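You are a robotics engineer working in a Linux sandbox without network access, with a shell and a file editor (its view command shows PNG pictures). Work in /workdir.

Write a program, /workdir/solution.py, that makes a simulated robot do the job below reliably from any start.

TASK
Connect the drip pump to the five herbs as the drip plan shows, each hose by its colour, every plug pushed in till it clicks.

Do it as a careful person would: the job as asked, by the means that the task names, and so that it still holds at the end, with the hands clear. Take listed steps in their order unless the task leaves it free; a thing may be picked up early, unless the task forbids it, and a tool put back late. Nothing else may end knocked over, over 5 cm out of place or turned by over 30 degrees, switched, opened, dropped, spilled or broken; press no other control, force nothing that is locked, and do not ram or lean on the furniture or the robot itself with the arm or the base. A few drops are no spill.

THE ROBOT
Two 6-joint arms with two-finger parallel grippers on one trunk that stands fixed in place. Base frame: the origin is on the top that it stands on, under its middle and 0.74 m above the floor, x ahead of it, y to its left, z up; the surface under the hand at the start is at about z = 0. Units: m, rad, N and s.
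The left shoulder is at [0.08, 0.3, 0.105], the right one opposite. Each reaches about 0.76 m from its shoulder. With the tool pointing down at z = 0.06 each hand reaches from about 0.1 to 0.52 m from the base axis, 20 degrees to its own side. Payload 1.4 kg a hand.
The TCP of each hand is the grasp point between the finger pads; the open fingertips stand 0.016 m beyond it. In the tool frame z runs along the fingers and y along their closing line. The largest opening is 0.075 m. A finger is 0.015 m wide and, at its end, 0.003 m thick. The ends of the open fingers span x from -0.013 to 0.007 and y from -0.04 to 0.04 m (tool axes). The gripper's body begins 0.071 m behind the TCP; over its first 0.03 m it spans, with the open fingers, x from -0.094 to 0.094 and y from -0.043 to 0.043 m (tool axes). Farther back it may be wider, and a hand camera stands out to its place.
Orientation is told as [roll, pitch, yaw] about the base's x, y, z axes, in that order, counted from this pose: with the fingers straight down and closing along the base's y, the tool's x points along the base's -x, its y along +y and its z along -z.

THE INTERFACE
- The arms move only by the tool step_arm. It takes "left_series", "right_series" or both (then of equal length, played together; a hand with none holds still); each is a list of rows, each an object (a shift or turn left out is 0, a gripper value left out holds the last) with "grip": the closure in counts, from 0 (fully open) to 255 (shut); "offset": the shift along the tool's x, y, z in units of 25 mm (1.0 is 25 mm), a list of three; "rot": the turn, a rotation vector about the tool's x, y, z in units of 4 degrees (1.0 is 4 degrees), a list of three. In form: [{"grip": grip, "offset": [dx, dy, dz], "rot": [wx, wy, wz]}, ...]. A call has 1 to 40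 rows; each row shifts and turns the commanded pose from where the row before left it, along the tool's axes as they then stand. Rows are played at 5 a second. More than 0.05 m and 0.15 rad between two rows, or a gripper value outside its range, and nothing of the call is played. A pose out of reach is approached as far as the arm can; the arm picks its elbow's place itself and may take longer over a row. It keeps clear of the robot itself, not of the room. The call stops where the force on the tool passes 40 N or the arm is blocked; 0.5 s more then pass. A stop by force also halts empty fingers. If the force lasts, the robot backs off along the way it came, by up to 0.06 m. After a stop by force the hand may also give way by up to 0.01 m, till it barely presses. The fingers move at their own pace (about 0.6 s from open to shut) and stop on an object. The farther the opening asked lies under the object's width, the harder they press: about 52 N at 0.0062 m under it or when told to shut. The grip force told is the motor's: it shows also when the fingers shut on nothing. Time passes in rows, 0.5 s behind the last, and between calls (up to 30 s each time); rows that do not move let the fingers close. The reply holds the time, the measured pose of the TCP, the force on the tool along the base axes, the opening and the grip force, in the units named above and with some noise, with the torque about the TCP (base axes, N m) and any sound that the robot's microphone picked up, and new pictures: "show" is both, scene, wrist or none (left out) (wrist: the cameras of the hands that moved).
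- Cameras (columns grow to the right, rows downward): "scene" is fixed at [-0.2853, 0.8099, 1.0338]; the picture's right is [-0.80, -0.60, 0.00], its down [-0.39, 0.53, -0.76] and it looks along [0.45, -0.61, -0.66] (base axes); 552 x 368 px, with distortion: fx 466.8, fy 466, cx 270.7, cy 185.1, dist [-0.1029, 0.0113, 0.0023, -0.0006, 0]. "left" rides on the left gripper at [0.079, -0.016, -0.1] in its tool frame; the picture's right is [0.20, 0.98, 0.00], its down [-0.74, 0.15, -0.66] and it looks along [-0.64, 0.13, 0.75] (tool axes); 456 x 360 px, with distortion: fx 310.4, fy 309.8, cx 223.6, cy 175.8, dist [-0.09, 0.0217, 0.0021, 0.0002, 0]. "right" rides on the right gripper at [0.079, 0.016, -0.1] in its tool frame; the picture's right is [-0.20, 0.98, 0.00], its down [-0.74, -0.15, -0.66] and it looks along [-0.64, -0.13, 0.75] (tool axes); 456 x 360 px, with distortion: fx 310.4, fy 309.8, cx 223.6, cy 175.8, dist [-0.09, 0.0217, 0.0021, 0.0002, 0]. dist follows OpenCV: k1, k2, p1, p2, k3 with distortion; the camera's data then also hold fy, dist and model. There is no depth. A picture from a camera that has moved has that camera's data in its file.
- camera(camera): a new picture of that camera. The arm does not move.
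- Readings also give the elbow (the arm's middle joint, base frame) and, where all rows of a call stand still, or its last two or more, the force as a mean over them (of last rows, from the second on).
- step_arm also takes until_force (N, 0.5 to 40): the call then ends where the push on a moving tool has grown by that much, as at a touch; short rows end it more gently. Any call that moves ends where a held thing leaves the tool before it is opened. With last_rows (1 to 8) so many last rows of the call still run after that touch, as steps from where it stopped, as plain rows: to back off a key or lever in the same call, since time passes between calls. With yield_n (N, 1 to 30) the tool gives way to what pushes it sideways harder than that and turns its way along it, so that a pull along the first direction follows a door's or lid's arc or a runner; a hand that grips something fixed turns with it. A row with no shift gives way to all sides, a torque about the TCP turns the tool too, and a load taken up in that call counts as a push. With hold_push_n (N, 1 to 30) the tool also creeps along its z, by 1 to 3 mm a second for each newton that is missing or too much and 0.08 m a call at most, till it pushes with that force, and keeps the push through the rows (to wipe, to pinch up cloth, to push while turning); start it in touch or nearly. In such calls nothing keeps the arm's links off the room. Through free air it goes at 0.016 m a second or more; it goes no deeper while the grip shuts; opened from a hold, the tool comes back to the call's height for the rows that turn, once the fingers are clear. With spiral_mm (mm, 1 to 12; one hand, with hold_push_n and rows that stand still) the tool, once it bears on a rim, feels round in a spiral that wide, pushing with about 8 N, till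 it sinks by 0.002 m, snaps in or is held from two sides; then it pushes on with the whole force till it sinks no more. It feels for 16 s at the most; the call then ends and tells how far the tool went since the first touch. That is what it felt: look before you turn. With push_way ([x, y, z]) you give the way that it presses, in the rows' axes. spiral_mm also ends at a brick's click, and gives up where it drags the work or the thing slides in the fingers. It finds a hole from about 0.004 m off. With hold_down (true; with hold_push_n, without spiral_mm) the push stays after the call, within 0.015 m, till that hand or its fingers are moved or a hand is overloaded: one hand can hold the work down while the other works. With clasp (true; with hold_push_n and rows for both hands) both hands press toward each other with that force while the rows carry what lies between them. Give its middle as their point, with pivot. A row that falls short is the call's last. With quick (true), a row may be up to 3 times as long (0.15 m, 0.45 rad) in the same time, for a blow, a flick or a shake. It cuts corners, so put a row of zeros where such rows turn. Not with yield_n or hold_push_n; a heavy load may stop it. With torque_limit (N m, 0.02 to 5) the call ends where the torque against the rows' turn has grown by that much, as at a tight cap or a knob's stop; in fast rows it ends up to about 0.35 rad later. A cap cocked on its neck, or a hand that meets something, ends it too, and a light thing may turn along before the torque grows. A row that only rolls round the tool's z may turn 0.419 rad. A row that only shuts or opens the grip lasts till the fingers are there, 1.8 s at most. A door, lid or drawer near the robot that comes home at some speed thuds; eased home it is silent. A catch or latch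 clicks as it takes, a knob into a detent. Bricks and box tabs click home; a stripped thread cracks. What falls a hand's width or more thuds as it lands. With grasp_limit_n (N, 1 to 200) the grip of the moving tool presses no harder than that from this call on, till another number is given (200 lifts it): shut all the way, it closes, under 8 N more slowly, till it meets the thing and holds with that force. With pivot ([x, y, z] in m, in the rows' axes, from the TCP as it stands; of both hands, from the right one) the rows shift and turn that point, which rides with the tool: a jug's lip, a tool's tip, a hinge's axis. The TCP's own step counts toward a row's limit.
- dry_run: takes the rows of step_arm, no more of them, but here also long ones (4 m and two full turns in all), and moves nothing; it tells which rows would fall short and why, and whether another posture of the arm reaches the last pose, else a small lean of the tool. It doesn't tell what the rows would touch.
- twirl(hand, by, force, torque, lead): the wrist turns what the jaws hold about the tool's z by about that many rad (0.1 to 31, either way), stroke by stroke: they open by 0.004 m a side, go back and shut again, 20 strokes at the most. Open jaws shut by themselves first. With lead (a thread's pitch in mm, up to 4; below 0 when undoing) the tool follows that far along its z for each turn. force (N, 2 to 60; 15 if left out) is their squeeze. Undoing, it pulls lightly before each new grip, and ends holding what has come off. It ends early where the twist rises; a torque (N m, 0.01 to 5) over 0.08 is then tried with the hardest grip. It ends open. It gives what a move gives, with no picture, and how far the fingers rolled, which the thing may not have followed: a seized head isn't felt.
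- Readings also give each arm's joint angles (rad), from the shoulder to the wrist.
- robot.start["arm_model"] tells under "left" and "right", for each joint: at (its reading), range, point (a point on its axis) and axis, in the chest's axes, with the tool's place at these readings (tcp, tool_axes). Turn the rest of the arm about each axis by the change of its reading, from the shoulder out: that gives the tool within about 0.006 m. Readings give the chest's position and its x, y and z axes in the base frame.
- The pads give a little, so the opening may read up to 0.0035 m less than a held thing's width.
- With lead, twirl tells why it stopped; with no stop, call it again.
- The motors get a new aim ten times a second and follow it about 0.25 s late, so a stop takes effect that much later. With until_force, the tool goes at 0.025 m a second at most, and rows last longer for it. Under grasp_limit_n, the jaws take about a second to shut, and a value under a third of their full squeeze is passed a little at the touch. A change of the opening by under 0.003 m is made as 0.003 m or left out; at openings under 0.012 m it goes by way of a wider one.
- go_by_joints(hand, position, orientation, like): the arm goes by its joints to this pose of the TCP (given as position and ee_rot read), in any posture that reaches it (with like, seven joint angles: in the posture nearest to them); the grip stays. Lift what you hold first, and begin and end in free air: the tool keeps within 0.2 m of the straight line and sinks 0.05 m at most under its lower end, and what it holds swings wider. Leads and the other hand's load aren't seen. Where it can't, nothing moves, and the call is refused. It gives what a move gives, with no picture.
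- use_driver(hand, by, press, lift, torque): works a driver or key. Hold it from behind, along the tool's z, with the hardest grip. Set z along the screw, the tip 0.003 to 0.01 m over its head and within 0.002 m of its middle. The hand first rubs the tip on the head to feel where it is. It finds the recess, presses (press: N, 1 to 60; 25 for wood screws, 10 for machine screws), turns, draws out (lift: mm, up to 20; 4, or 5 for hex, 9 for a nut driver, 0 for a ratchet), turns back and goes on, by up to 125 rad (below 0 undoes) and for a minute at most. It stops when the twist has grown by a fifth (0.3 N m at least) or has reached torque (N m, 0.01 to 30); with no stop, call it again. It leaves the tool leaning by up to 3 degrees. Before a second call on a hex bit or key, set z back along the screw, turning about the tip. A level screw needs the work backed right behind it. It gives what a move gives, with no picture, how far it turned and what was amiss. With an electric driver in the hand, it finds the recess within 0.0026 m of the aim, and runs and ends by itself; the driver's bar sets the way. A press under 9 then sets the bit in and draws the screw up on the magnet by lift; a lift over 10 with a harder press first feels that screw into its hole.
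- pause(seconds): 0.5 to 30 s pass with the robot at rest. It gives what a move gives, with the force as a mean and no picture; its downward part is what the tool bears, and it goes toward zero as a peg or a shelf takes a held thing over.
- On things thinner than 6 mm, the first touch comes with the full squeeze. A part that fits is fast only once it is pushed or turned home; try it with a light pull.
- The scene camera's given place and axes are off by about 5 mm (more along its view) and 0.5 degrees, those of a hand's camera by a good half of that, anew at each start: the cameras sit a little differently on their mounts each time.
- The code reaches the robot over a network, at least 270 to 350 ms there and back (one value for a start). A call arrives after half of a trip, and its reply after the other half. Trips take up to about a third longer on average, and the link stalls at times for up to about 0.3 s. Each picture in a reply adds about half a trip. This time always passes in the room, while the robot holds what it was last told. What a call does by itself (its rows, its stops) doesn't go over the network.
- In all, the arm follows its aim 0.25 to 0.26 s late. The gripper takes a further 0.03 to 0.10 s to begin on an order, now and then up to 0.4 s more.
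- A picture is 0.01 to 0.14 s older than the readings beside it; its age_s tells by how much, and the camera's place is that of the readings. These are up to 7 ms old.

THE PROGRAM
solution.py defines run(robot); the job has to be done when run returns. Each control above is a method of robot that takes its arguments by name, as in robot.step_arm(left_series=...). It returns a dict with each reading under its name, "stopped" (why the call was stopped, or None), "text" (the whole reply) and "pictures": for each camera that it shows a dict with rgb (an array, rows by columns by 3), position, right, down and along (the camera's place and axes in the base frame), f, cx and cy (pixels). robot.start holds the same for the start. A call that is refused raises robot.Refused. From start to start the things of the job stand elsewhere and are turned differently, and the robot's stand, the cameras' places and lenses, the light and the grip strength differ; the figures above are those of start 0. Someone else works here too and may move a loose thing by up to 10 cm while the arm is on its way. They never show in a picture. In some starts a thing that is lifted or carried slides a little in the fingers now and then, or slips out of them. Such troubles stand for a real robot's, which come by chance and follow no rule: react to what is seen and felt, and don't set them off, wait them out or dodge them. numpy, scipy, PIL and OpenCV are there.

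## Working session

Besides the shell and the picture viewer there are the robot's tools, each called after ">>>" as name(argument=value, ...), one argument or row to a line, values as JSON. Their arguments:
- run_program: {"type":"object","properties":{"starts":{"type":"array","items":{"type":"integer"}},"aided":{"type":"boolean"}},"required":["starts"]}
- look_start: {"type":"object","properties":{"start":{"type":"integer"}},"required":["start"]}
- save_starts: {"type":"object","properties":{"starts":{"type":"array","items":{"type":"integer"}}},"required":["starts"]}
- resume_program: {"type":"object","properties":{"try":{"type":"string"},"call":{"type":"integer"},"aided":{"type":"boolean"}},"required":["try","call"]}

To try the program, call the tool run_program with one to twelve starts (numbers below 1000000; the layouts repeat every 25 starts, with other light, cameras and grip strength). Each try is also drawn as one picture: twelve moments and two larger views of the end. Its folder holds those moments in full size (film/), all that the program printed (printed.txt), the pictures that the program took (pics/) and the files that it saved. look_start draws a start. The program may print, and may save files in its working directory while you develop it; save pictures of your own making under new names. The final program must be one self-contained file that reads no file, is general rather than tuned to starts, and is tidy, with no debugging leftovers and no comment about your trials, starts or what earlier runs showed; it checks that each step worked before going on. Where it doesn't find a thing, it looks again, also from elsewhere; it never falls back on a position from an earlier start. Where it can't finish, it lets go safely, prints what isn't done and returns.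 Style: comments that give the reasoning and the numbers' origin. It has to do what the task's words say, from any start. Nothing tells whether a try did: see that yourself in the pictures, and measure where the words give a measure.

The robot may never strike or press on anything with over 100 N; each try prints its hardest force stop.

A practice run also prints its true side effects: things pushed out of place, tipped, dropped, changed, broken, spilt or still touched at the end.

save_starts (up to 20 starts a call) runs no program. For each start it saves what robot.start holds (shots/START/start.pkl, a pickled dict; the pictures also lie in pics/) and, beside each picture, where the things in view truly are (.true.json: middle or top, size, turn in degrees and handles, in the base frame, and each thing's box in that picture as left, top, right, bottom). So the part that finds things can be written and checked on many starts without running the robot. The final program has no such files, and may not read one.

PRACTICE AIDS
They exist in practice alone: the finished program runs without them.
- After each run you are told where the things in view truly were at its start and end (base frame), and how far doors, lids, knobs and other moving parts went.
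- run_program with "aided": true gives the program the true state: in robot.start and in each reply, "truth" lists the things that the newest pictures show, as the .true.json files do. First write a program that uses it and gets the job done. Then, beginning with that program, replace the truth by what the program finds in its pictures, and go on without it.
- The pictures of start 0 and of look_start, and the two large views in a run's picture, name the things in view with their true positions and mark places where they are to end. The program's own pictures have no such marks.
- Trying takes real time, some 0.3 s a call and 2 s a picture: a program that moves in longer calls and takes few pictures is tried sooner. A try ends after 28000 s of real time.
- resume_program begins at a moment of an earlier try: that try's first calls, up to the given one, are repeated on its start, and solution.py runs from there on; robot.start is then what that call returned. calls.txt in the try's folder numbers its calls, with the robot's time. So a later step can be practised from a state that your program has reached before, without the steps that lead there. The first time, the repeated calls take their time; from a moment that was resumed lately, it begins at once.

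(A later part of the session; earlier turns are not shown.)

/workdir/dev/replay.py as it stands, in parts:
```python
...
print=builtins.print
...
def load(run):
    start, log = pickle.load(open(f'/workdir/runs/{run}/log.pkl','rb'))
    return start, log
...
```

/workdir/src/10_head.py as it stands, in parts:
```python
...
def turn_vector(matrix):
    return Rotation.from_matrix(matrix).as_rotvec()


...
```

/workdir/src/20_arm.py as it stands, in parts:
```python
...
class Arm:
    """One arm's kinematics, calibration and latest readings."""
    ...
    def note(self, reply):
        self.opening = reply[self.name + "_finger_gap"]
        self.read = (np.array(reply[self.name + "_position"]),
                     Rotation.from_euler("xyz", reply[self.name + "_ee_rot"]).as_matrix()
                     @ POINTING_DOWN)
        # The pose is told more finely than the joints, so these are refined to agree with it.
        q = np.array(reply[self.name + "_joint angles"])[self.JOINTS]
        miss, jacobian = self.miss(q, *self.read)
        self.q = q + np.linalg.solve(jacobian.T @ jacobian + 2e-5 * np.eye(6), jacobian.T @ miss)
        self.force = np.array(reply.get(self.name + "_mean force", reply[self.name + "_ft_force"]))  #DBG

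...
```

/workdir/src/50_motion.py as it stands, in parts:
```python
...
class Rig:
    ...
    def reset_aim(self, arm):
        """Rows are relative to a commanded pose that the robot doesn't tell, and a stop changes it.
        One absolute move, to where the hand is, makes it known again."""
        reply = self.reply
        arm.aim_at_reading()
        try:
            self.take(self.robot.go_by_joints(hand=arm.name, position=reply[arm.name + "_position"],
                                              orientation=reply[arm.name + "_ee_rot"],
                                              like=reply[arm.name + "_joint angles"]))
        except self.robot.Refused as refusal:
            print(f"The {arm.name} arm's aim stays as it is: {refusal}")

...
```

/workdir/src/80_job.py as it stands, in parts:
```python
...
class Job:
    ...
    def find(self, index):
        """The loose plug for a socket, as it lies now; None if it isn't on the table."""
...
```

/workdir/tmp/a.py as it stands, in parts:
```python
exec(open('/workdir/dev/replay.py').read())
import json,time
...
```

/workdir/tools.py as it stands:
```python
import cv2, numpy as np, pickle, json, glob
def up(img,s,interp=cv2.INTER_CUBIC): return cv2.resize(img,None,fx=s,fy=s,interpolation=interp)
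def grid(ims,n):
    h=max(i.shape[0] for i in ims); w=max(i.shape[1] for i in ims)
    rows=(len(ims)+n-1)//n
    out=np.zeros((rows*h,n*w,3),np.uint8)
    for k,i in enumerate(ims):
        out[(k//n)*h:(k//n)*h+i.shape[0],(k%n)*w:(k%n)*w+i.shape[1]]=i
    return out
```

View /workdir/runs/023_start0/film.png

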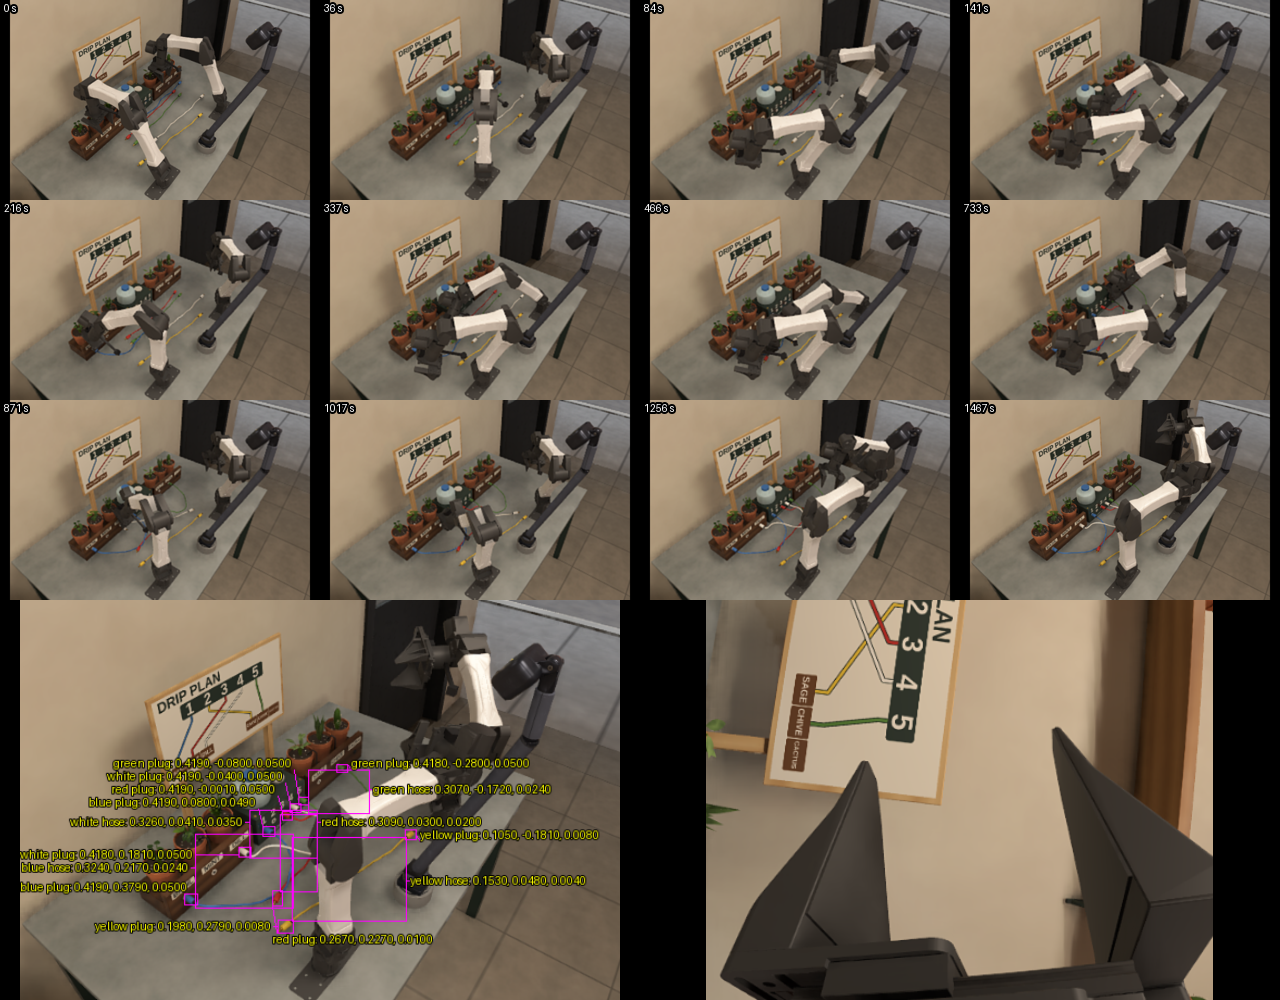

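```bash
cd /workdir && cat > dev/trace.py <<'EOF'
exec(open('/workdir/dev/replay.py').read())
import sys
run=sys.argv[1]; t0=float(sys.argv[2]); t1=float(sys.argv[3])
start,log=load(run)
arms=[Arm(start,n) for n in ('left','right')]
prev=None
for i,r in enumerate(log):
    if t0<=r['time']<=t1:
        s=f"{i} t{r['time']:.0f} {r['tag']:7s}"
        for k,a in enumerate(arms):
            a.note(r); a.calibration=r['cals'][k]
            if prev is None or np.abs(np.subtract(prev[a.name+'_joint angles'],r[a.name+'_joint angles'])).max()>0.003 or abs(prev[a.name+'_finger_gap']-a.opening)>0.002:
                aim=r['aims'][k]; p,ax=a.pose
                s+=f" {a.name[0]} {np.round(p*1000).astype(int)} q{np.round(a.q,2)} lag {np.linalg.norm(aim[0]-a.read[0])*1000:.0f}mm {np.degrees(np.linalg.norm(turn_vector(aim[1]@a.read[1].T))):.0f}d g{a.opening*1000:.0f} F{np.round(r[a.name+'_ft_force']).astype(int)}"
        extra=[l for l in r['text'].splitlines() if not l.startswith(('left_','right_','time','chest','picture'))]
        print(s, (' | '.join(extra))[:int(sys.argv[4]) if len(sys.argv)>4 else 150])
    prev=r
EOF
python dev/trace.py 023_start0 1094 1225 330
```

```text
413 t1096 find    l [  95 -127  149] q[1.49 0.63 0.87 1.38 1.77 0.6 ] lag 20mm 5d g75 F[ 0  8 -4] left hand out of reach, approached as far as the arm can: row 9 (row 9: the arm would meet the other arm; short by 0.02 m and 0.07 rad) | left joints allow a turn about the tool's z of: [0.0, -1.396] | stops so far: 2, the hardest at 49 N
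414 t1100 hover   l [ 116 -171   75] q[ 1.46  0.6   1.24  0.84  1.55 -0.32] lag 24mm 4d g23 F[1 0 2] left joints allow a turn about the tool's z of: [1.745, -2.443] | stops so far: 2, the hardest at 49 N
415 t1102 near    l [ 108 -176   58] q[ 1.47  0.62  1.28  0.79  1.53 -0.33] lag 48mm 8d g23 F[0 0 2] left hand out of reach, approached as far as the arm can: row 3 (row 3: the arm would meet the robot's body; short by 0.014 m and 0.035 rad) | left joints allow a turn about the tool's z of: [1.745, 0.0] | stops so far: 2, the hardest at 49 N
416 t1104 near    l [ 108 -177   59] q[ 1.47  0.62  1.28  0.78  1.52 -0.33] lag 72mm 11d g23 F[ 0 -2  2] left hand out of reach, approached as far as the arm can: row 2 (row 2: the arm would meet the robot's body; short by 0.013 m and 0.035 rad) | left joints allow a turn about the tool's z of: [1.745, 0.0] | stops so far: 2, the hardest at 49 N
417 t1104 near    left hand out of reach, approached as far as the arm can: row 2 (row 2: the arm would meet the robot's body; short by 0.013 m and 0.035 rad) | left joints allow a turn about the tool's z of: [1.745, 0.0] | stops so far: 2, the hardest at 49 N
418 t1106 down    l [ 107 -174   55] q[ 1.48  0.61  1.29  0.77  1.53 -0.33] lag 104mm 14d g23 F[ 2 -6  2] left hand out of reach, approached as far as the arm can: row 2 (row 2: the arm would meet the robot's body; short by 0.01 m and 0.017 rad) | left joints allow a turn about the tool's z of: [1.571, 0.0] | stops so far: 2, the hardest at 49 N
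419 t1107 shut    l [ 107 -175   54] q[ 1.47  0.61  1.3   0.77  1.52 -0.33] lag 104mm 14d g0 F[ 0 -7  1] left joints allow a turn about the tool's z of: [1.745, -2.443] | stops so far: 2, the hardest at 49 N
420 t1108 shut    l [ 107 -176   55] q[ 1.47  0.61  1.29  0.77  1.52 -0.33] lag 105mm 14d g23 F[-1  4 -2] left joints allow a turn about the tool's z of: [1.571, 0.0] | stops so far: 2, the hardest at 49 N
421 t1110 away    l [ 155 -172  168] q[ 1.42  0.76  0.59  1.34  1.68 -0.25] lag 100mm 13d g23 F[-1  5 -2] left joints allow a turn about the tool's z of: [0.873, -2.269] | stops so far: 2, the hardest at 49 N
422 t1111 find    l [ 161 -164  180] q[ 1.41  0.86  0.35  1.5   1.71 -0.22] lag 125mm 38d g75 F[ 0  1 -2] left hand out of reach, approached as far as the arm can: row 1 (row 1: joint 4 at its end (1 is at the shoulder); short by 0.015 m and 0.052 rad) | left joints allow a turn about the tool's z of: [0.873, -2.269] | stops so far: 2, the hardest at 49 N
423 t1113 find    l [ 163 -165  183] q[ 1.41  0.86  0.33  1.51  1.71 -0.23] lag 83mm 21d g75 F[1 0 1] left hand out of reach, approached as far as the arm can: row 1 (row 1: joint 4 at its end (1 is at the shoulder); short by 0.02 m and 0.105 rad) | left joints allow a turn about the tool's z of: [0.873, -2.269] | stops so far: 2, the hardest at 49 N
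424 t1114 find    l [ 175 -167  191] q[ 1.39  0.85  0.33  1.48  1.74 -0.22] lag 642mm 125d g75 F[0 2 0] left hand out of reach, approached as far as the arm can: row 1 (row 1: joint 4 at its end (1 is at the shoulder); short by 0.011 m and 0.035 rad) | left joints allow a turn about the tool's z of: [0.0, -2.269] | stops so far: 2, the hardest at 49 N
425 t1117 find    l [ 172 -150  189] q[ 1.39  0.87  0.28  1.58  1.73 -0.24] lag 625mm 126d g75 F[-4  7  4] r [ 215 -280  157] q[ 0.11 -0.53  2.08  1.28  1.68  0.65] lag 146mm 9d g75 F[  5 -11  -3] right hand out of reach, approached as far as the arm can: row 8 (row 8: the arm would meet the other arm; short by 0.01 m and 0.017 rad) | right joints allow a turn about the tool's z of: [1.396, 0.0] | stops so far: 2, the hardest at 49 N
426 t1119 find    l [ 177 -171  194] q[ 1.39  0.87  0.28  1.49  1.74 -0.22] lag 646mm 124d g75 F[-1  2  0] r [ 262 -245  165] q[ 0.22 -0.36  1.96  1.16  1.53  0.22] lag 252mm 42d g75 F[3 0 2] right hand out of reach, approached as far as the arm can: row 8 (row 8: the arm would meet the other arm; short by 0.024 m and 0.105 rad) | right joints allow a turn about the tool's z of: [1.92, 0.0] | stops so far: 2, the hardest at 49 N
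427 t1122 find    l [ 177 -171  193] q[ 1.39  0.88  0.26  1.5   1.74 -0.22] lag 646mm 124d g75 F[0 1 0] r [ 246 -476  147] q[-0.84 -0.1   1.83  1.14  1.33 -0.26] lag 258mm 42d g75 F[-3  2 -2] right joints allow a turn about the tool's z of: [2.443, -1.92] | stops so far: 2, the hardest at 49 N
428 t1125 find    l [ 177 -171  194] q[ 1.39  0.88  0.26  1.5   1.74 -0.22] lag 646mm 124d g75 F[-1  2  1] r [  27 -519  114] q[-1.77 -0.13  1.98  1.16  1.33 -0.51] lag 159mm 42d g75 F[ 1 -3  1] right joints allow a turn about the tool's z of: [2.443, -1.222] | stops so far: 2, the hardest at 49 N
429 t1130 find    l [ 177 -171  193] q[ 1.39  0.88  0.25  1.5   1.74 -0.22] lag 646mm 124d g75 F[-1  1  1] r [ 100 -494  110] q[-1.48 -0.32  2.15  1.06  1.35 -0.19] lag 514mm 101d g75 F[ 0 -2  1] right hand out of reach, approached as far as the arm can: row 16 (row 16: the arm would meet the other arm; short by 0.022 m and 0.07 rad) | right joints allow a turn about the tool's z of: [0.873, 0.0] | stops so far: 2, the hardest at 49 N
430 t1131 find    right hand out of reach, approached as far as the arm can: row 1 (row 1: the arm would meet the other arm; short by 0.043 m and 0.14 rad) | right joints allow a turn about the tool's z of: [0.873, 0.0] | stops so far: 2, the hardest at 49 N
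431 t1132 find    right hand out of reach, approached as far as the arm can: row 1 (row 1: the arm would meet the other arm; short by 0.024 m and 0.122 rad) | right joints allow a turn about the tool's z of: [0.873, 0.0] | stops so far: 2, the hardest at 49 N
432 t1133 find    left hand out of reach, approached as far as the arm can: row 1 (row 1: the arm would meet the other arm; short by 0.042 m and 0.14 rad) | left joints allow a turn about the tool's z of: [0.0, -2.269] | stops so far: 2, the hardest at 49 N
433 t1135 find    left hand out of reach, approached as far as the arm can: row 1 (row 1: the arm would meet the other arm; short by 0.024 m and 0.14 rad) | left joints allow a turn about the tool's z of: [0.0, -2.269] | stops so far: 2, the hardest at 49 N
434 t1136 find    left hand out of reach, approached as far as the arm can: row 1 (row 1: the arm would meet the other arm; short by 0.041 m and 0.14 rad) | left joints allow a turn about the tool's z of: [0.0, -2.269] | stops so far: 2, the hardest at 49 N
435 t1137 find    left joints allow a turn about the tool's z of: [0.0, -2.269] | stops so far: 2, the hardest at 49 N
436 t1138 find    left hand out of reach, approached as far as the arm can: row 1 (row 1: the arm would meet the other arm; short by 0.041 m and 0.14 rad) | left joints allow a turn about the tool's z of: [0.0, -2.269] | stops so far: 2, the hardest at 49 N
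437 t1140 find    left hand out of reach, approached as far as the arm can: row 1 (row 1: the arm would meet the other arm; short by 0.045 m and 0.122 rad) | left joints allow a turn about the tool's z of: [0.0, -2.269] | stops so far: 2, the hardest at 49 N
438 t1141 find    left hand out of reach, approached as far as the arm can: row 1 (row 1: joint 4 at its end (1 is at the shoulder); short by 0.035 m and 0.14 rad) | left joints allow a turn about the tool's z of: [0.0, -2.269] | stops so far: 2, the hardest at 49 N
439 t1142 find    left hand out of reach, approached as far as the arm can: row 1 (row 1: joint 4 at its end (1 is at the shoulder); short by 0.042 m and 0.122 rad) | left joints allow a turn about the tool's z of: [0.0, -2.269] | stops so far: 2, the hardest at 49 N
440 t1144 find    left hand out of reach, approached as far as the arm can: row 1 (row 1: joint 4 at its end (1 is at the shoulder); short by 0.037 m and 0.14 rad) | left joints allow a turn about the tool's z of: [0.0, -2.269] | stops so far: 2, the hardest at 49 N
441 t1145 find    left hand out of reach, approached as far as the arm can: row 1 (row 1: the arm would meet the other arm; short by 0.022 m and 0.14 rad) | left joints allow a turn about the tool's z of: [0.0, -2.269] | stops so far: 2, the hardest at 49 N
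442 t1146 find    l [ 179 -172  195] q[ 1.39  0.88  0.25  1.5   1.74 -0.23] lag 103mm 25d g75 F[-1  2  1] left hand out of reach, approached as far as the arm can: row 1 (row 1: joint 4 at its end (1 is at the shoulder); short by 0.024 m and 0.105 rad) | left joints allow a turn about the tool's z of: [0.0, 0.0] | stops so far: 2, the hardest at 49 N
443 t1148 find    l [ 194 -172  203] q[ 1.37  0.88  0.23  1.48  1.78 -0.22] lag 647mm 122d g75 F[0 0 2] left hand out of reach, approached as far as the arm can: row 1 (row 1: the arm can't take that pose from this posture; short by 0.012 m and 0.035 rad) | left joints allow a turn about the tool's z of: [0.175, -0.524] | stops so far: 2, the hardest at 49 N
444 t1154 find    l [ 186 -164  209] q[ 1.37  0.86  0.23  1.52  1.75 -0.22] lag 639mm 123d g75 F[-6  9 10] r [ 184 -252  169] q[ 0.11 -0.66  2.1   1.44  1.58  1.25] lag 104mm 35d g75 F[  8 -13 -11] right joints allow a turn about the tool's z of: [0.349, 0.0] | stops so far: 2, the hardest at 49 N
445 t1157 find    l [ 186 -165  212] q[ 1.37  0.85  0.23  1.51  1.75 -0.21] lag 641mm 122d g75 F[-8 10 13] r [ 239 -239  187] q[ 0.12 -0.5   1.98  1.25  1.49  0.85] lag 238mm 82d g75 F[  5 -12 -19] right hand out of reach, approached as far as the arm can: row 13 (row 13: the arm would meet the other arm; short by 0.004 m and 0.035 rad) | right joints allow a turn about the tool's z of: [1.047, 0.0] | stops so far: 2, the hardest at 49 N
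446 t1159 find    l [ 177 -196  215] q[ 1.38  0.86  0.23  1.4   1.69 -0.2 ] lag 672mm 124d g75 F[-11   0   6] r [ 180 -282  177] q[-0.35 -0.77  2.13  1.42  1.38  0.93] lag 103mm 82d g75 F[13  4 -6] right hand out of reach, approached as far as the arm can: row 4 (row 4: joint 4 at its end (1 is at the shoulder); short by 0.022 m and 0.105 rad) | right joints allow a turn about the tool's z of: [0.0, -1.222] | stops so far: 2, the hardest at 49 N
447 t1160 find    r [ 180 -282  176] q[-0.35 -0.77  2.13  1.42  1.39  0.94] lag 149mm 47d g75 F[12 -2 -6] right hand out of reach, approached as far as the arm can: row 1 (row 1: joint 4 at its end (1 is at the shoulder); short by 0.01 m and 0.122 rad) | right joints allow a turn about the tool's z of: [0.0, -1.222] | stops so far: 2, the hardest at 49 N
448 t1162 find    l [ 200 -180  224] q[ 1.36  0.85  0.22  1.43  1.79 -0.2 ] lag 656mm 120d g75 F[ 2 13 19] r [ 205 -267  194] q[-0.11 -0.68  2.04  1.4   1.48  1.21] lag 253mm 103d g75 F[ -3 -11 -26] right hand out of reach, approached as far as the arm can: row 3 (row 3: the arm would meet the other arm; short by 0.035 m and 0.14 rad) | right joints allow a turn about the tool's z of: [0.0, 0.0] | stops so far: 2, the hardest at 49 N
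449 t1164 find    l [ 202 -180  225] q[ 1.36  0.85  0.22  1.43  1.8  -0.2 ] lag 655mm 119d g75 F[ 0 13 19] r [ 205 -267  193] q[-0.11 -0.68  2.04  1.41  1.48  1.22] lag 176mm 61d g75 F[ -3 -11 -26] right hand out of reach, approached as far as the arm can: row 1 (row 1: the arm would meet the other arm; short by 0.022 m and 0.14 rad) | right joints allow a turn about the tool's z of: [0.0, 0.0] | stops so far: 2, the hardest at 49 N
450 t1165 find    right hand out of reach, approached as far as the arm can: row 1 (row 1: the arm would meet the other arm; short by 0.02 m and 0.122 rad) | right joints allow a turn about the tool's z of: [0.0, 0.0] | stops so far: 2, the hardest at 49 N
451 t1167 find    l [ 111 -155  231] q[ 1.58  0.22  1.32  0.77  1.87 -0.37] lag 356mm 131d g75 F[ 2  7 -2] r [ 161 -240  198] q[-0.09 -0.7   2.03  1.56  1.33  1.06] lag 226mm 43d g75 F[-2  0  1] left hand out of reach, approached as far as the arm can: row 6 (row 6: the arm would meet the robot's body; short by 0.045 m and 0.14 rad) | left joints allow a turn about the tool's z of: [1.571, -2.443] | stops so far: 3, the hardest at 49 N | stopped in row 6 (left hand): the force on the tool passed its limit at 48 N (the r
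452 t1168 find    l [ 114 -155  232] q[ 1.58  0.22  1.33  0.76  1.88 -0.37] lag 3mm 1d g75 F[ 1 -5  4] r [ 161 -239  198] q[-0.09 -0.71  2.03  1.56  1.33  1.07] lag 226mm 43d g75 F[-2 -2  1] stops so far: 3, the hardest at 49 N
453 t1171 find    l [  74 -179  180] q[1.59 0.66 0.73 1.26 1.88 0.52] lag 65mm 18d g75 F[ 0  2 30] r [ 165 -281  182] q[-0.09 -0.7   2.05  1.53  1.59  1.03] lag 182mm 32d g75 F[  2  -1 -27] left joints allow a turn about the tool's z of: [1.047, -1.396] | stops so far: 3, the hardest at 49 N
454 t1174 find    l [ 113 -140  182] q[ 1.52  0.64  0.73  1.38  1.77 -0.07] lag 43mm 23d g75 F[-5 19 25] r [ 176 -284  183] q[-0.09 -0.7   2.05  1.48  1.6   1.05] lag 177mm 32d g75 F[  4 -13 -26] left hand out of reach, approached as far as the arm can: row 9 (row 9: the arm would meet the other arm; short by 0.011 m and 0.105 rad) | left joints allow a turn about the tool's z of: [1.92, 0.0] | stops so far: 3, the hardest at 49 N
455 t1176 find    l [  74 -178  190] q[1.61 0.73 0.55 1.4  1.96 0.65] lag 81mm 20d g75 F[ 0  1 24] r [ 169 -271  185] q[-0.09 -0.7   2.04  1.51  1.52  1.03] lag 191mm 34d g75 F[  3  -2 -21] left hand out of reach, approached as far as the arm can: row 8 (row 8: joint 4 at its end (1 is at the shoulder); short by 0.007 m and 0.052 rad) | left joints allow a turn about the tool's z of: [0.0, -1.222] | stops so far: 3, the hardest at 49 N
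456 t1178 find    l [  77 -180  197] q[1.61 0.77 0.45 1.46 1.99 0.73] lag 84mm 44d g75 F[ 1  7 14] r [ 167 -267  186] q[-0.09 -0.7   2.04  1.52  1.5   1.03] lag 196mm 35d g75 F[ -1  -2 -17] left hand out of reach, approached as far as the arm can: row 2 (row 2: joint 4 at its end (1 is at the shoulder); short by 0.026 m and 0.122 rad) | left joints allow a turn about the tool's z of: [0.0, -1.222] | stops so far: 3, the hardest at 49 N
457 t1179 find    l [  82 -170  198] q[1.61 0.81 0.37 1.54 2.01 0.66] lag 85mm 61d g75 F[ 4  8 13] r [ 165 -263  187] q[-0.09 -0.7   2.04  1.53  1.47  1.01] lag 201mm 36d g75 F[ -2  -6 -17] left hand out of reach, approached as far as the arm can: row 2 (row 2: joint 4 at its end (1 is at the shoulder); short by 0.014 m and 0.122 rad) | left joints allow a turn about the tool's z of: [0.0, -1.396] | stops so far: 3, the hardest at 49 N
458 t1181 find    l [  81 -172  199] q[1.61 0.78 0.41 1.51 2.02 0.67] lag 656mm 86d g75 F[ 1  3 12] r [ 165 -262  187] q[-0.09 -0.7   2.04  1.53  1.47  1.02] lag 202mm 36d g75 F[ -1  -4 -15] left hand out of reach, approached as far as the arm can: row 1 (row 1: joint 4 at its end (1 is at the shoulder); short by 0.007 m and 0.07 rad) | left joints allow a turn about the tool's z of: [0.0, -1.396] | stops so far: 3, the hardest at 49 N
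459 t1182 find    l [  81 -173  199] q[1.61 0.78 0.41 1.5  2.02 0.67] lag 656mm 86d g75 F[ 1  2 13] right hand out of reach, approached as far as the arm can: row 1 (row 1: joint 4 at its end (1 is at the shoulder); short by 0.041 m and 0.122 rad) | right joints allow a turn about the tool's z of: [0.0, 0.0] | stops so far: 3, the hardest at 49 N
460 t1183 find    right hand out of reach, approached as far as the arm can: row 1 (row 1: joint 4 at its end (1 is at the shoulder); short by 0.023 m and 0.122 rad) | right joints allow a turn about the tool's z of: [0.0, 0.0] | stops so far: 3, the hardest at 49 N
461 t1184 find    right hand out of reach, approached as far as the arm can: row 1 (row 1: joint 4 at its end (1 is at the shoulder); short by 0.019 m and 0.14 rad) | right joints allow a turn about the tool's z of: [0.0, 0.0] | stops so far: 3, the hardest at 49 N
462 t1186 find    right hand out of reach, approached as far as the arm can: row 1 (row 1: joint 4 at its end (1 is at the shoulder); short by 0.011 m and 0.122 rad) | right joints allow a turn about the tool's z of: [0.0, 0.0] | stops so far: 3, the hardest at 49 N
463 t1188 find    l [ 131 -156  228] q[1.58 0.75 0.4  1.55 2.25 0.73] lag 634mm 77d g75 F[2 7 3] r [ 204 -244  228] q[ 0.15 -0.53  1.8   1.55  1.58  1.27] lag 238mm 92d g75 F[-3 -3 -3] right hand out of reach, approached as far as the arm can: row 5 (row 5: joint 6 at its end (1 is at the shoulder); short by 0.006 m and 0.017 rad) | right joints allow a turn about the tool's z of: [0.0, 0.0] | stops so far: 4, the hardest at 49 N | stopped in row 5 (right hand): the force on the tool passed its limit at 46 N (
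464 t1191 find    l [ 121 -157  222] q[1.59 0.75 0.41 1.55 2.21 0.73] lag 636mm 78d g75 F[1 2 0] r [ 207 -350  188] q[-0.49 -0.59  2.    1.31  1.48  0.43] lag 108mm 18d g75 F[1 1 2] right hand out of reach, approached as far as the arm can: row 8 (row 8: the arm would meet the other arm; short by 0.01 m and 0.035 rad) | right joints allow a turn about the tool's z of: [0.0, -2.967] | stops so far: 4, the hardest at 49 N
465 t1192 find    r [ 208 -350  188] q[-0.49 -0.59  2.    1.31  1.48  0.41] lag 108mm 18d g75 F[0 1 2] left hand out of reach, approached as far as the arm can: row 1 (row 1: the arm would meet the other arm; short by 0.045 m and 0.087 rad) | left joints allow a turn about the tool's z of: [0.0, -1.222] | stops so far: 4, the hardest at 49 N
466 t1193 find    l [ 133 -161  250] q[1.6  0.75 0.34 1.54 2.34 0.74] lag 163mm 50d g75 F[ 1  3 -2] left hand out of reach, approached as far as the arm can: row 2 (row 2: joint 4 at its end (1 is at the shoulder); short by 0.014 m and 0.052 rad) | left joints allow a turn about the tool's z of: [0.0, -1.222] | the left forearm leant on something, up to 6 N | stops so far: 4, the hardest at 49 N
467 t1198 find    l [ 169 -180  368] q[ 1.63  0.65  0.32  1.16  2.39 -0.67] lag 248mm 60d g75 F[ 0 -1  1] left hand out of reach, approached as far as the arm can: row 18 (row 18: the arm can't take that pose from this posture; short by 0.012 m and 0.14 rad) | left joints allow a turn about the tool's z of: [1.396, 0.0] | stops so far: 4, the hardest at 49 N
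468 t1200 find    l [  97 -133  471] q[ 1.9   0.21  1.37 -0.6   2.81 -1.73] lag 671mm 131d g75 F[2 2 1] r [ 207 -351  188] q[-0.49 -0.59  2.    1.31  1.48  0.41] lag 107mm 18d g75 F[1 1 2] left hand out of reach, approached as far as the arm can: row 5 (row 5: the arm would meet the robot's body; short by 0.006 m and 0.035 rad) | left joints allow a turn about the tool's z of: [0.0, -3.665] | the right forearm leant on something, up to 15 N | stops so far: 4, the hardest at 49 N
469 t1204 find    l [  98 -131  479] q[ 1.9   0.21  1.37 -0.7   2.79 -1.76] lag 672mm 129d g75 F[ 2  4 -2] r [170 -90 248] q[ 0.96 -0.3   1.61  1.48  1.63  1.66] lag 147mm 20d g75 F[ 0 -2 -3] right hand out of reach, approached as far as the arm can: row 15 (row 15: the arm would meet the other arm; short by 0.016 m and 0.035 rad) | right joints allow a turn about the tool's z of: [0.0, -1.047] | stops so far: 4, the hardest at 49 N
470 t1209 hover   r [ 205 -358  182] q[-0.6  -0.57  2.02  1.31  1.41  0.36] lag 97mm 21d g75 F[1 0 2] right joints allow a turn about the tool's z of: [1.92, -2.793] | stops so far: 4, the hardest at 49 N
471 t1211 hover   l [  98 -131  479] q[ 1.9   0.21  1.38 -0.7   2.78 -1.76] lag 410mm 91d g23 F[ 2  2 -2] r [ 205 -360  182] q[-0.6  -0.57  2.02  1.3   1.41  0.34] lag 96mm 20d g75 F[1 0 3] left hand out of reach, approached as far as the arm can: row 1 (row 1: the arm would meet the robot's body; short by 0.039 m and 0.14 rad) | left joints allow a turn about the tool's z of: [0.0, -3.665] | stops so far: 4, the hardest at 49 N
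472 t1212 find    l [  97 -131  481] q[ 1.9   0.21  1.37 -0.71  2.79 -1.76] lag 336mm 98d g74 F[ 3  5 -3] left hand out of reach, approached as far as the arm can: row 1 (row 1: the arm would meet the robot's body; short by 0.032 m and 0.122 rad) | left joints allow a turn about the tool's z of: [0.0, -3.665] | stops so far: 4, the hardest at 49 N
473 t1214 find    left hand out of reach, approached as far as the arm can: row 1 (row 1: the arm would meet the robot's body; short by 0.025 m and 0.14 rad) | left joints allow a turn about the tool's z of: [0.0, -3.665] | stops so far: 4, the hardest at 49 N
474 t1215 find    left hand out of reach, approached as far as the arm can: row 1 (row 1: the arm would meet the robot's body; short by 0.026 m and 0.14 rad) | left joints allow a turn about the tool's z of: [0.0, -3.665] | stops so far: 4, the hardest at 49 N
475 t1217 find    l [ 169 -128  527] q[ 1.72  0.51  0.4   0.34  2.86 -0.96] lag 689mm 106d g74 F[-1 -4  2] left hand out of reach, approached as far as the arm can: row 6 (row 6: the arm is stretched; short by 0.007 m and 0.052 rad) | left joints allow a turn about the tool's z of: [0.349, -0.524] | stops so far: 4, the hardest at 49 N
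476 t1221 find    l [ 170 -116  527] q[ 1.73  0.49  0.42  0.34  2.91 -0.97] lag 679mm 104d g74 F[-4  5  3] r [ 180 -109  246] q[ 0.83 -0.36  1.67  1.46  1.57  1.59] lag 139mm 22d g75 F[ 2 -5 -5] right hand out of reach, approached as far as the arm can: row 15 (row 15: the arm would meet the other arm; short by 0.006 m and 0.017 rad) | right joints allow a turn about the tool's z of: [0.349, 0.0] | the right forearm leant on something, up to 8 N | stops so far: 4, the hardest at 49 N
```

```bash
cd /workdir && for s in 2 4 5 7 8 14 15 21 23; do python - <<EOF
import pickle,re,collections
start,log=pickle.load(open('runs/023_start$s/log.pkl','rb'))
c=collections.Counter()
last=None
for i,r in enumerate(log):
    if r['text']==last: continue
    last=r['text']
    for l in r['text'].splitlines():
        if 'out of reach' in l: c[re.sub(r'.*\(row \d+: ([^;]*);.*',r'\1',l)[:40]+' @'+r['tag']]+=1
        if 'leant' in l: c[l+' @'+r['tag']+' t%.0f'%r['time']]+=1
        if l.startswith('heard') and 'snap' not in l: c[l+' t%.0f'%r['time']]+=1
        if l.startswith('stopped') and 'sank' not in l: c[re.sub(r'\(the readings.*?\)','',l[l.find('):')+2:])[:110]+' @'+r['tag']+' t%.0f'%r['time']]+=1
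print($s)
for k,v in c.items(): print('   ',v,k)
EOF
done
```

```text
2
    1  the force on the tool passed its limit at 52 N ; the commanded pose is now the measured one @put t711
4
    1 the arm can't take that pose from this p @spiral
5
    1  the held thing left the tool; the commanded pose is now the measured one @hose t433
    1  the force on the tool passed its limit at 43 N ; the commanded pose is now the measured one @put t507
    1 heard: pop t581
    1 the arm can't take that pose from this p @spiral
7
    1  the force on the tool passed its limit at 51 N ; the commanded pose is now the measured one @shut t331
    1  the force on the tool passed its limit at 52 N ; the commanded pose is now the measured one @down t348
    1  the held thing left the tool; the commanded pose is now the measured one @spiral t447
8
14
    1 heard: thud t276
    1 heard: rip t447
    1  the force on the tool passed its limit at 48 N ; the commanded pose is now the measured one @put t447
    1  the force on the tool passed its limit at 51 N ; the commanded pose is now the measured one @put t475
    1  the force on the tool passed its limit at 49 N ; the commanded pose is now the measured one @put t539
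    1  the force on the tool passed its limit at 44 N ; the commanded pose is now the measured one @put t608
    1  the force on the tool passed its limit at 55 N ; the commanded pose is now the measured one @put t675
    1  the force on the tool passed its limit at 61 N ; the commanded pose is now the measured one @shut t944
    1 the arm would meet the robot's body @hover
    2 the arm would meet the robot's body @near
    1 the arm would meet the robot's body @down
    3 joint 4 at its end (1 is at the shoulder @away
    23 joint 4 at its end (1 is at the shoulder @find
    1 joint 4, 6 at its end (1 is at the shoul @find
    1 joint 4, 6 at its end (1 is at the shoul @hover
    1 the arm would meet the other arm @hover
    2 the arm would meet the other arm @put
    1 heard: thud t1390
    1 the arm would meet the other arm @away
    2 joint 4 at its end (1 is at the shoulder @hover
    2 joint 4 at its end (1 is at the shoulder @put
    1 heard: thud t1508
15
    1  the force on the tool passed its limit at 40 N ; the commanded pose is now the measured one @spiral t692
21
23
    1  the force on the tool passed its limit at 40 N ; the commanded pose is now the measured one @spiral t524
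    1  the force on the tool passed its limit at 40 N ; the commanded pose is now the measured one @spiral t975
```

```bash
cd /workdir && grep -vE "^(     F|      settle|   (seen|expect|near|miss|ring|now))" runs/023_start14/dbg.txt | cut -c1-140 | sed -n 4,62p; python dev/trace.py 023_start14 425 480 0
```

```text
plugs ['green [ 267. -285.    9.] yaw -111 pitch 0.0 q 0.00', 'blue [ 351. -324.    8.] yaw -66 pitch 0.0 q 0.00', 'red [352. 249.   8.] yaw
plan [(np.int32(272), np.int32(60), np.int32(262), np.int32(37))] [(np.int32(217), np.int32(201), np.int32(127), np.int32(26)), (np.int32(46
socket 9 green t 105
  found green [ 268. -283.    8.] yaw -109 pitch 0.0 q 0.00 match 0.89 0.65 0.32 moved 2
  take right seat [-0.8  0.  11.8] tilt 10.0 skew 0.0 roll 0 -> green [ 270. -280.    8.] yaw -60 pitch 0.0 q 0.00 t 108
   fit  green [ 266. -286.    9.] yaw -113 pitch 0.4 q 0.45 ERR [1. 0. 1.] pitch -1.6
  found green [ 268. -288.    8.] yaw -86 pitch 0.0 q 0.00 match 0.89 0.73 0.43 moved 8
  take right seat [-0.1  0.  17.4] tilt 41.0 skew 0.0 roll -10 -> 9 t 130
   fit  green [ 276. -289.    8.] yaw -87 pitch -0.5 q 0.51 ERR [10.  1. -0.] pitch -0.5
   in hand seat [-0.  -1.3 16.7] tilt 41.4 skew -0.3 roll 0 q 0.40 turned 1.6 q 0.41 ERR [ 7.  1. -1.] pitch -1.3
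   spiral sank tip [17.7 -0.4 -3.3] twist [0.7 5.2 0.6] F [ 0. -0.  1.] heard: snap
socket 4 green t 167
  found green [363.  90.   8.] yaw 62 pitch 0.0 q 0.00 match 0.89 0.56 0.53 moved 39
  take left seat [-1.3  0.  16. ] tilt 41.0 skew 0.0 roll 0 -> 4 t 173
   fit  green [364.  92.   8.] yaw 62 pitch 0.6 q 0.54 ERR [ 2.  4. -1.] pitch -0.4
   in hand seat [-0.7  1.3 14.5] tilt 40.8 skew 0.3 roll 0 q 0.49 turned 0.3 q 0.50 ERR [5. 2. 1.] pitch 1.4
   spiral None tip [ 9.5  2.1 -3.8] twist [-3.9 10.  -2.6] F [-3.  0. -1.] 
   regrasp miss [-0.9 -0.  -0.6]
socket 6 red t 247
  found red [351. 252.   8.] yaw 83 pitch 0.0 q 0.00 match 0.90 0.45 0.51 moved 3
  take right seat [-1.3  0.  16. ] tilt 41.0 skew 0.0 roll 0 -> red [330. 260.   8.] yaw 40 pitch 0.0 q 0.00 t 250
   fit  red [354. 256.   9.] yaw 83 pitch -0.8 q 0.62 ERR [2. 6. 1.] pitch -0.8
   tight route [np.float64(-0.025), np.float64(-0.025), np.float64(-0.025), np.float64(-0.025)]
   tight route [np.float64(-0.027), np.float64(-0.073), np.float64(-0.027), np.float64(-0.011)]
  found red [299. 268.   8.] yaw 84 pitch 0.0 q 0.00 match 0.90 0.50 0.48 moved 32
  take left seat [-1.4  0.  13.9] tilt 25.0 skew 0.0 roll 0 -> red [290. 280.   8.] yaw 60 pitch 0.0 q 0.00 t 290
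   fit  red [297. 270.   7.] yaw 80 pitch -3.4 q 0.59 ERR [-1.  5. -1.] pitch -0.4
Trying again: the fingers did not close on the red plug alone.
  found red [295. 271.   8.] yaw 87 pitch 0.0 q 0.00 match 0.90 0.47 0.47 moved 5
  take left seat [-1.4  0.  13.9] tilt 25.0 skew 0.0 roll 0 -> red [290. 280.   8.] yaw 60 pitch 0.0 q 0.00 t 310
   fit  red [292. 274.   7.] yaw 84 pitch -3.5 q 0.59 ERR [-1.  6. -1.] pitch -0.5
   in hand seat [ 2.9  1.4 14.7] tilt 42.0 skew -0.3 roll 0 q 0.45 turned 0.7 q 0.45 ERR [ 7.  3. -1.] pitch -0.2
   spiral None tip [ 9.6  1.5 -2.1] twist [-2.5 10.4 -0. ] F [ 3. -1.  0.] 
   regrasp miss [0.  0.3 0.8]
socket 2 red t 390
  found red [418. 286.   8.] yaw 38 pitch 0.0 q 0.00 match 0.62 0.00 0.26 moved 427
  tug left red [371. 200.   3.] yaw -96 pitch -0.0 q 0.00 seat [ 0.1  0.  17.1] tilt 15.0 skew 0.0 roll 12
   gap 0.0044 to None [190. 220.   8.] yaw -80 pitch 0.0 q 0.00
Trying again: the left arm stopped: stopped in row 7 (left hand): the force on the tool passed its limit at 48 N (the readings are from afte
  found red [421. 288.   8.] yaw 20 pitch 0.0 q 0.00 match 0.62 0.00 0.23 moved 4
  tug left red [347. 240.   3.] yaw 42 pitch -0.0 q 0.00 seat [ 0.1  0.  17.1] tilt 15.0 skew 0.0 roll -12
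   gap 0.0049 to None [190. 220.   8.] yaw 60 pitch 0.0 q 0.00
Trying again: the left arm stopped: stopped in row 7 (left hand): the force on the tool passed its limit at 51 N (the readings are from afte
  tug left red [346. 246.   3.] yaw 54 pitch -0.0 q 0.00 seat [ 0.1  0.  17.1] tilt 15.0 skew 0.0 roll -12
   gap 0.0049 to None [190. 220.   8.] yaw 80 pitch 0.0 q 0.00
Trying again: the left arm stopped: stopped in row 8 (left hand): the force on the tool passed its limit at 49 N (the readings are from afte
  tug left red [347. 251.   3.] yaw 46 pitch -0.0 q 0.00 seat [ 0.1  0.  17.1] tilt 15.0 skew 0.0 roll -12
  tug left red [327. 254.   3.] yaw 80 pitch -0.0 q 0.00 seat [ 0.1  0.  17.1] tilt 15.0 skew 0.0 roll -12
   gap 0.0051 to None [190. 240.   8.] yaw 80 pitch 0.0 q 0.00
Trying again: the left arm stopped: stopped in row 8 (left hand): the force on the tool passed its limit at 44 N (the readings are from afte
  tug left red [346. 255.   3.] yaw 45 pitch -0.0 q 0.00 seat [ 0.1  0.  17.1] tilt 15.0 skew 0.0 roll -12
   gap 0.0051 to None [190. 240.   8.] yaw 80 pitch 0.0 q 0.00
Trying again: the left arm stopped: stopped in row 7 (left hand): the force on the tool passed its limit at 55 N (the readings are from afte
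  tug left red [346. 244.   3.] yaw -119 pitch 0.0 q 0.00 seat [ 0.1  0.  17.1] tilt 15.0 skew 0.0 roll 12
  tug left red [300. 193.   3.] yaw -129 pitch -0.0 q 0.00 seat [-0.4  0.  14.9] tilt 15.0 skew 0.0 roll 0
   gap 0.0027 to None [190. 200.   8.] yaw -80 pitch 0.0 q 0.00
Trying again: the fingers missed the red hose.
  tug left red [354. 251.   3.] yaw -123 pitch 0.0 q 0.00 seat [ 0.1  0.  17.1] tilt 15.0 skew 0.0 roll 12
  tug left red [305. 203.   3.] yaw -131 pitch -0.0 q 0.00 seat [ 0.1  0.  17.1] tilt 15.0 skew 0.0 roll 12
158 t426 find    r [ 196 -447  160] q[-0.85 -0.51  2.08  1.08  1.52 -0.13] lag 5mm 2d g75 F[-1  0 -2] 
159 t429 find    l [259 229 148] q[ 0.33 -0.24  1.93  1.2   1.59  0.17] lag 4mm 1d g75 F[-3  1 -2] r [ 197 -448  161] q[-0.85 -0.51  2.09  1.07  1.52 -0.12] lag 3mm 1d g75 F[ 0 -2  0] 
160 t432 find    l [335 289 150] q[0.05 0.01 1.7  1.18 1.58 0.05] lag 2mm 1d g75 F[-4  0  0] 
161 t439 hover   l [367 206  72] q[ 0.33  0.01  2.03  0.78  1.36 -1.33] lag 2mm 1d g23 F[-1 -2  1] 
162 t441 hose    l [353 207  36] q[ 0.34 -0.01  2.2   0.61  1.37 -1.28] lag 2mm 1d g23 F[4 0 1] 
163 t441 hose    
164 t443 hose    l [348 209  21] q[ 0.34  0.01  2.25  0.56  1.37 -1.27] lag 5mm 1d g23 F[-1  1 12] 
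165 t445 hose    l [352 208  20] q[ 0.34  0.01  2.25  0.54  1.37 -1.27] lag 1mm 0d g4 F[-2  1  2] 
166 t447 put     l [324 218  80] q[ 0.43 -0.35  2.37  0.57  1.55 -1.13] lag 141mm 26d g5 F[ 1  6 -6] 
167 t448 put     l [326 221  80] q[ 0.43 -0.34  2.37  0.57  1.56 -1.14] lag 3mm 1d g5 F[ 5  1 -1] 
168 t449 put     l [325 220  80] q[ 0.43 -0.35  2.37  0.57  1.54 -1.14] lag 2mm 0d g23 F[ 3 -2  2] 
169 t450 away    l [315 216 116] q[ 0.46 -0.41  2.27  0.72  1.55 -1.12] lag 4mm 1d g22 F[ 1  1 -3] 
170 t456 find    l [350 287 150] q[0.05 0.06 1.65 1.18 1.57 0.03] lag 2mm 1d g75 F[-5  1 -3] 
171 t458 find    l [260 232 150] q[ 0.32 -0.23  1.92  1.21  1.59  0.15] lag 1mm 1d g75 F[ 3 -2  2] 
172 t461 find    l [337 289 149] q[0.05 0.02 1.69 1.18 1.58 0.05] lag 2mm 1d g75 F[-4  1 -2] 
173 t465 hover   l [340 239  72] q[ 0.14 -0.12  2.16  0.71  1.64  0.89] lag 2mm 1d g23 F[0 0 3] 
174 t467 hose    l [328 245  37] q[ 0.17 -0.14  2.32  0.63  1.78  1.36] lag 3mm 1d g23 F[ 2  0 -1] 
175 t467 hose    
176 t469 hose    l [331 247  22] q[ 0.17 -0.11  2.35  0.56  1.79  1.37] lag 3mm 0d g23 F[-3  1  4] 
177 t472 hose    l [335 246  22] q[ 0.18 -0.1   2.35  0.54  1.79  1.37] lag 5mm 1d g5 F[-4  0  1] 
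178 t475 put     l [314 233  83] q[ 0.48 -0.42  2.42  0.66  2.18  1.62] lag 135mm 32d g5 F[ 6  2 -2] 
179 t476 put     l [316 235  84] q[ 0.48 -0.42  2.42  0.65  2.19  1.61] lag 3mm 1d g5 F[ 6  1 -2] 
180 t477 put     l [315 234  83] q[ 0.48 -0.42  2.42  0.65  2.19  1.61] lag 2mm 1d g23 F[ 0  2 -2] 
181 t478 away    l [304 233 117] q[ 0.51 -0.48  2.32  0.82  2.19  1.63] lag 2mm 1d g23 F[ 0  1 -2] 
```

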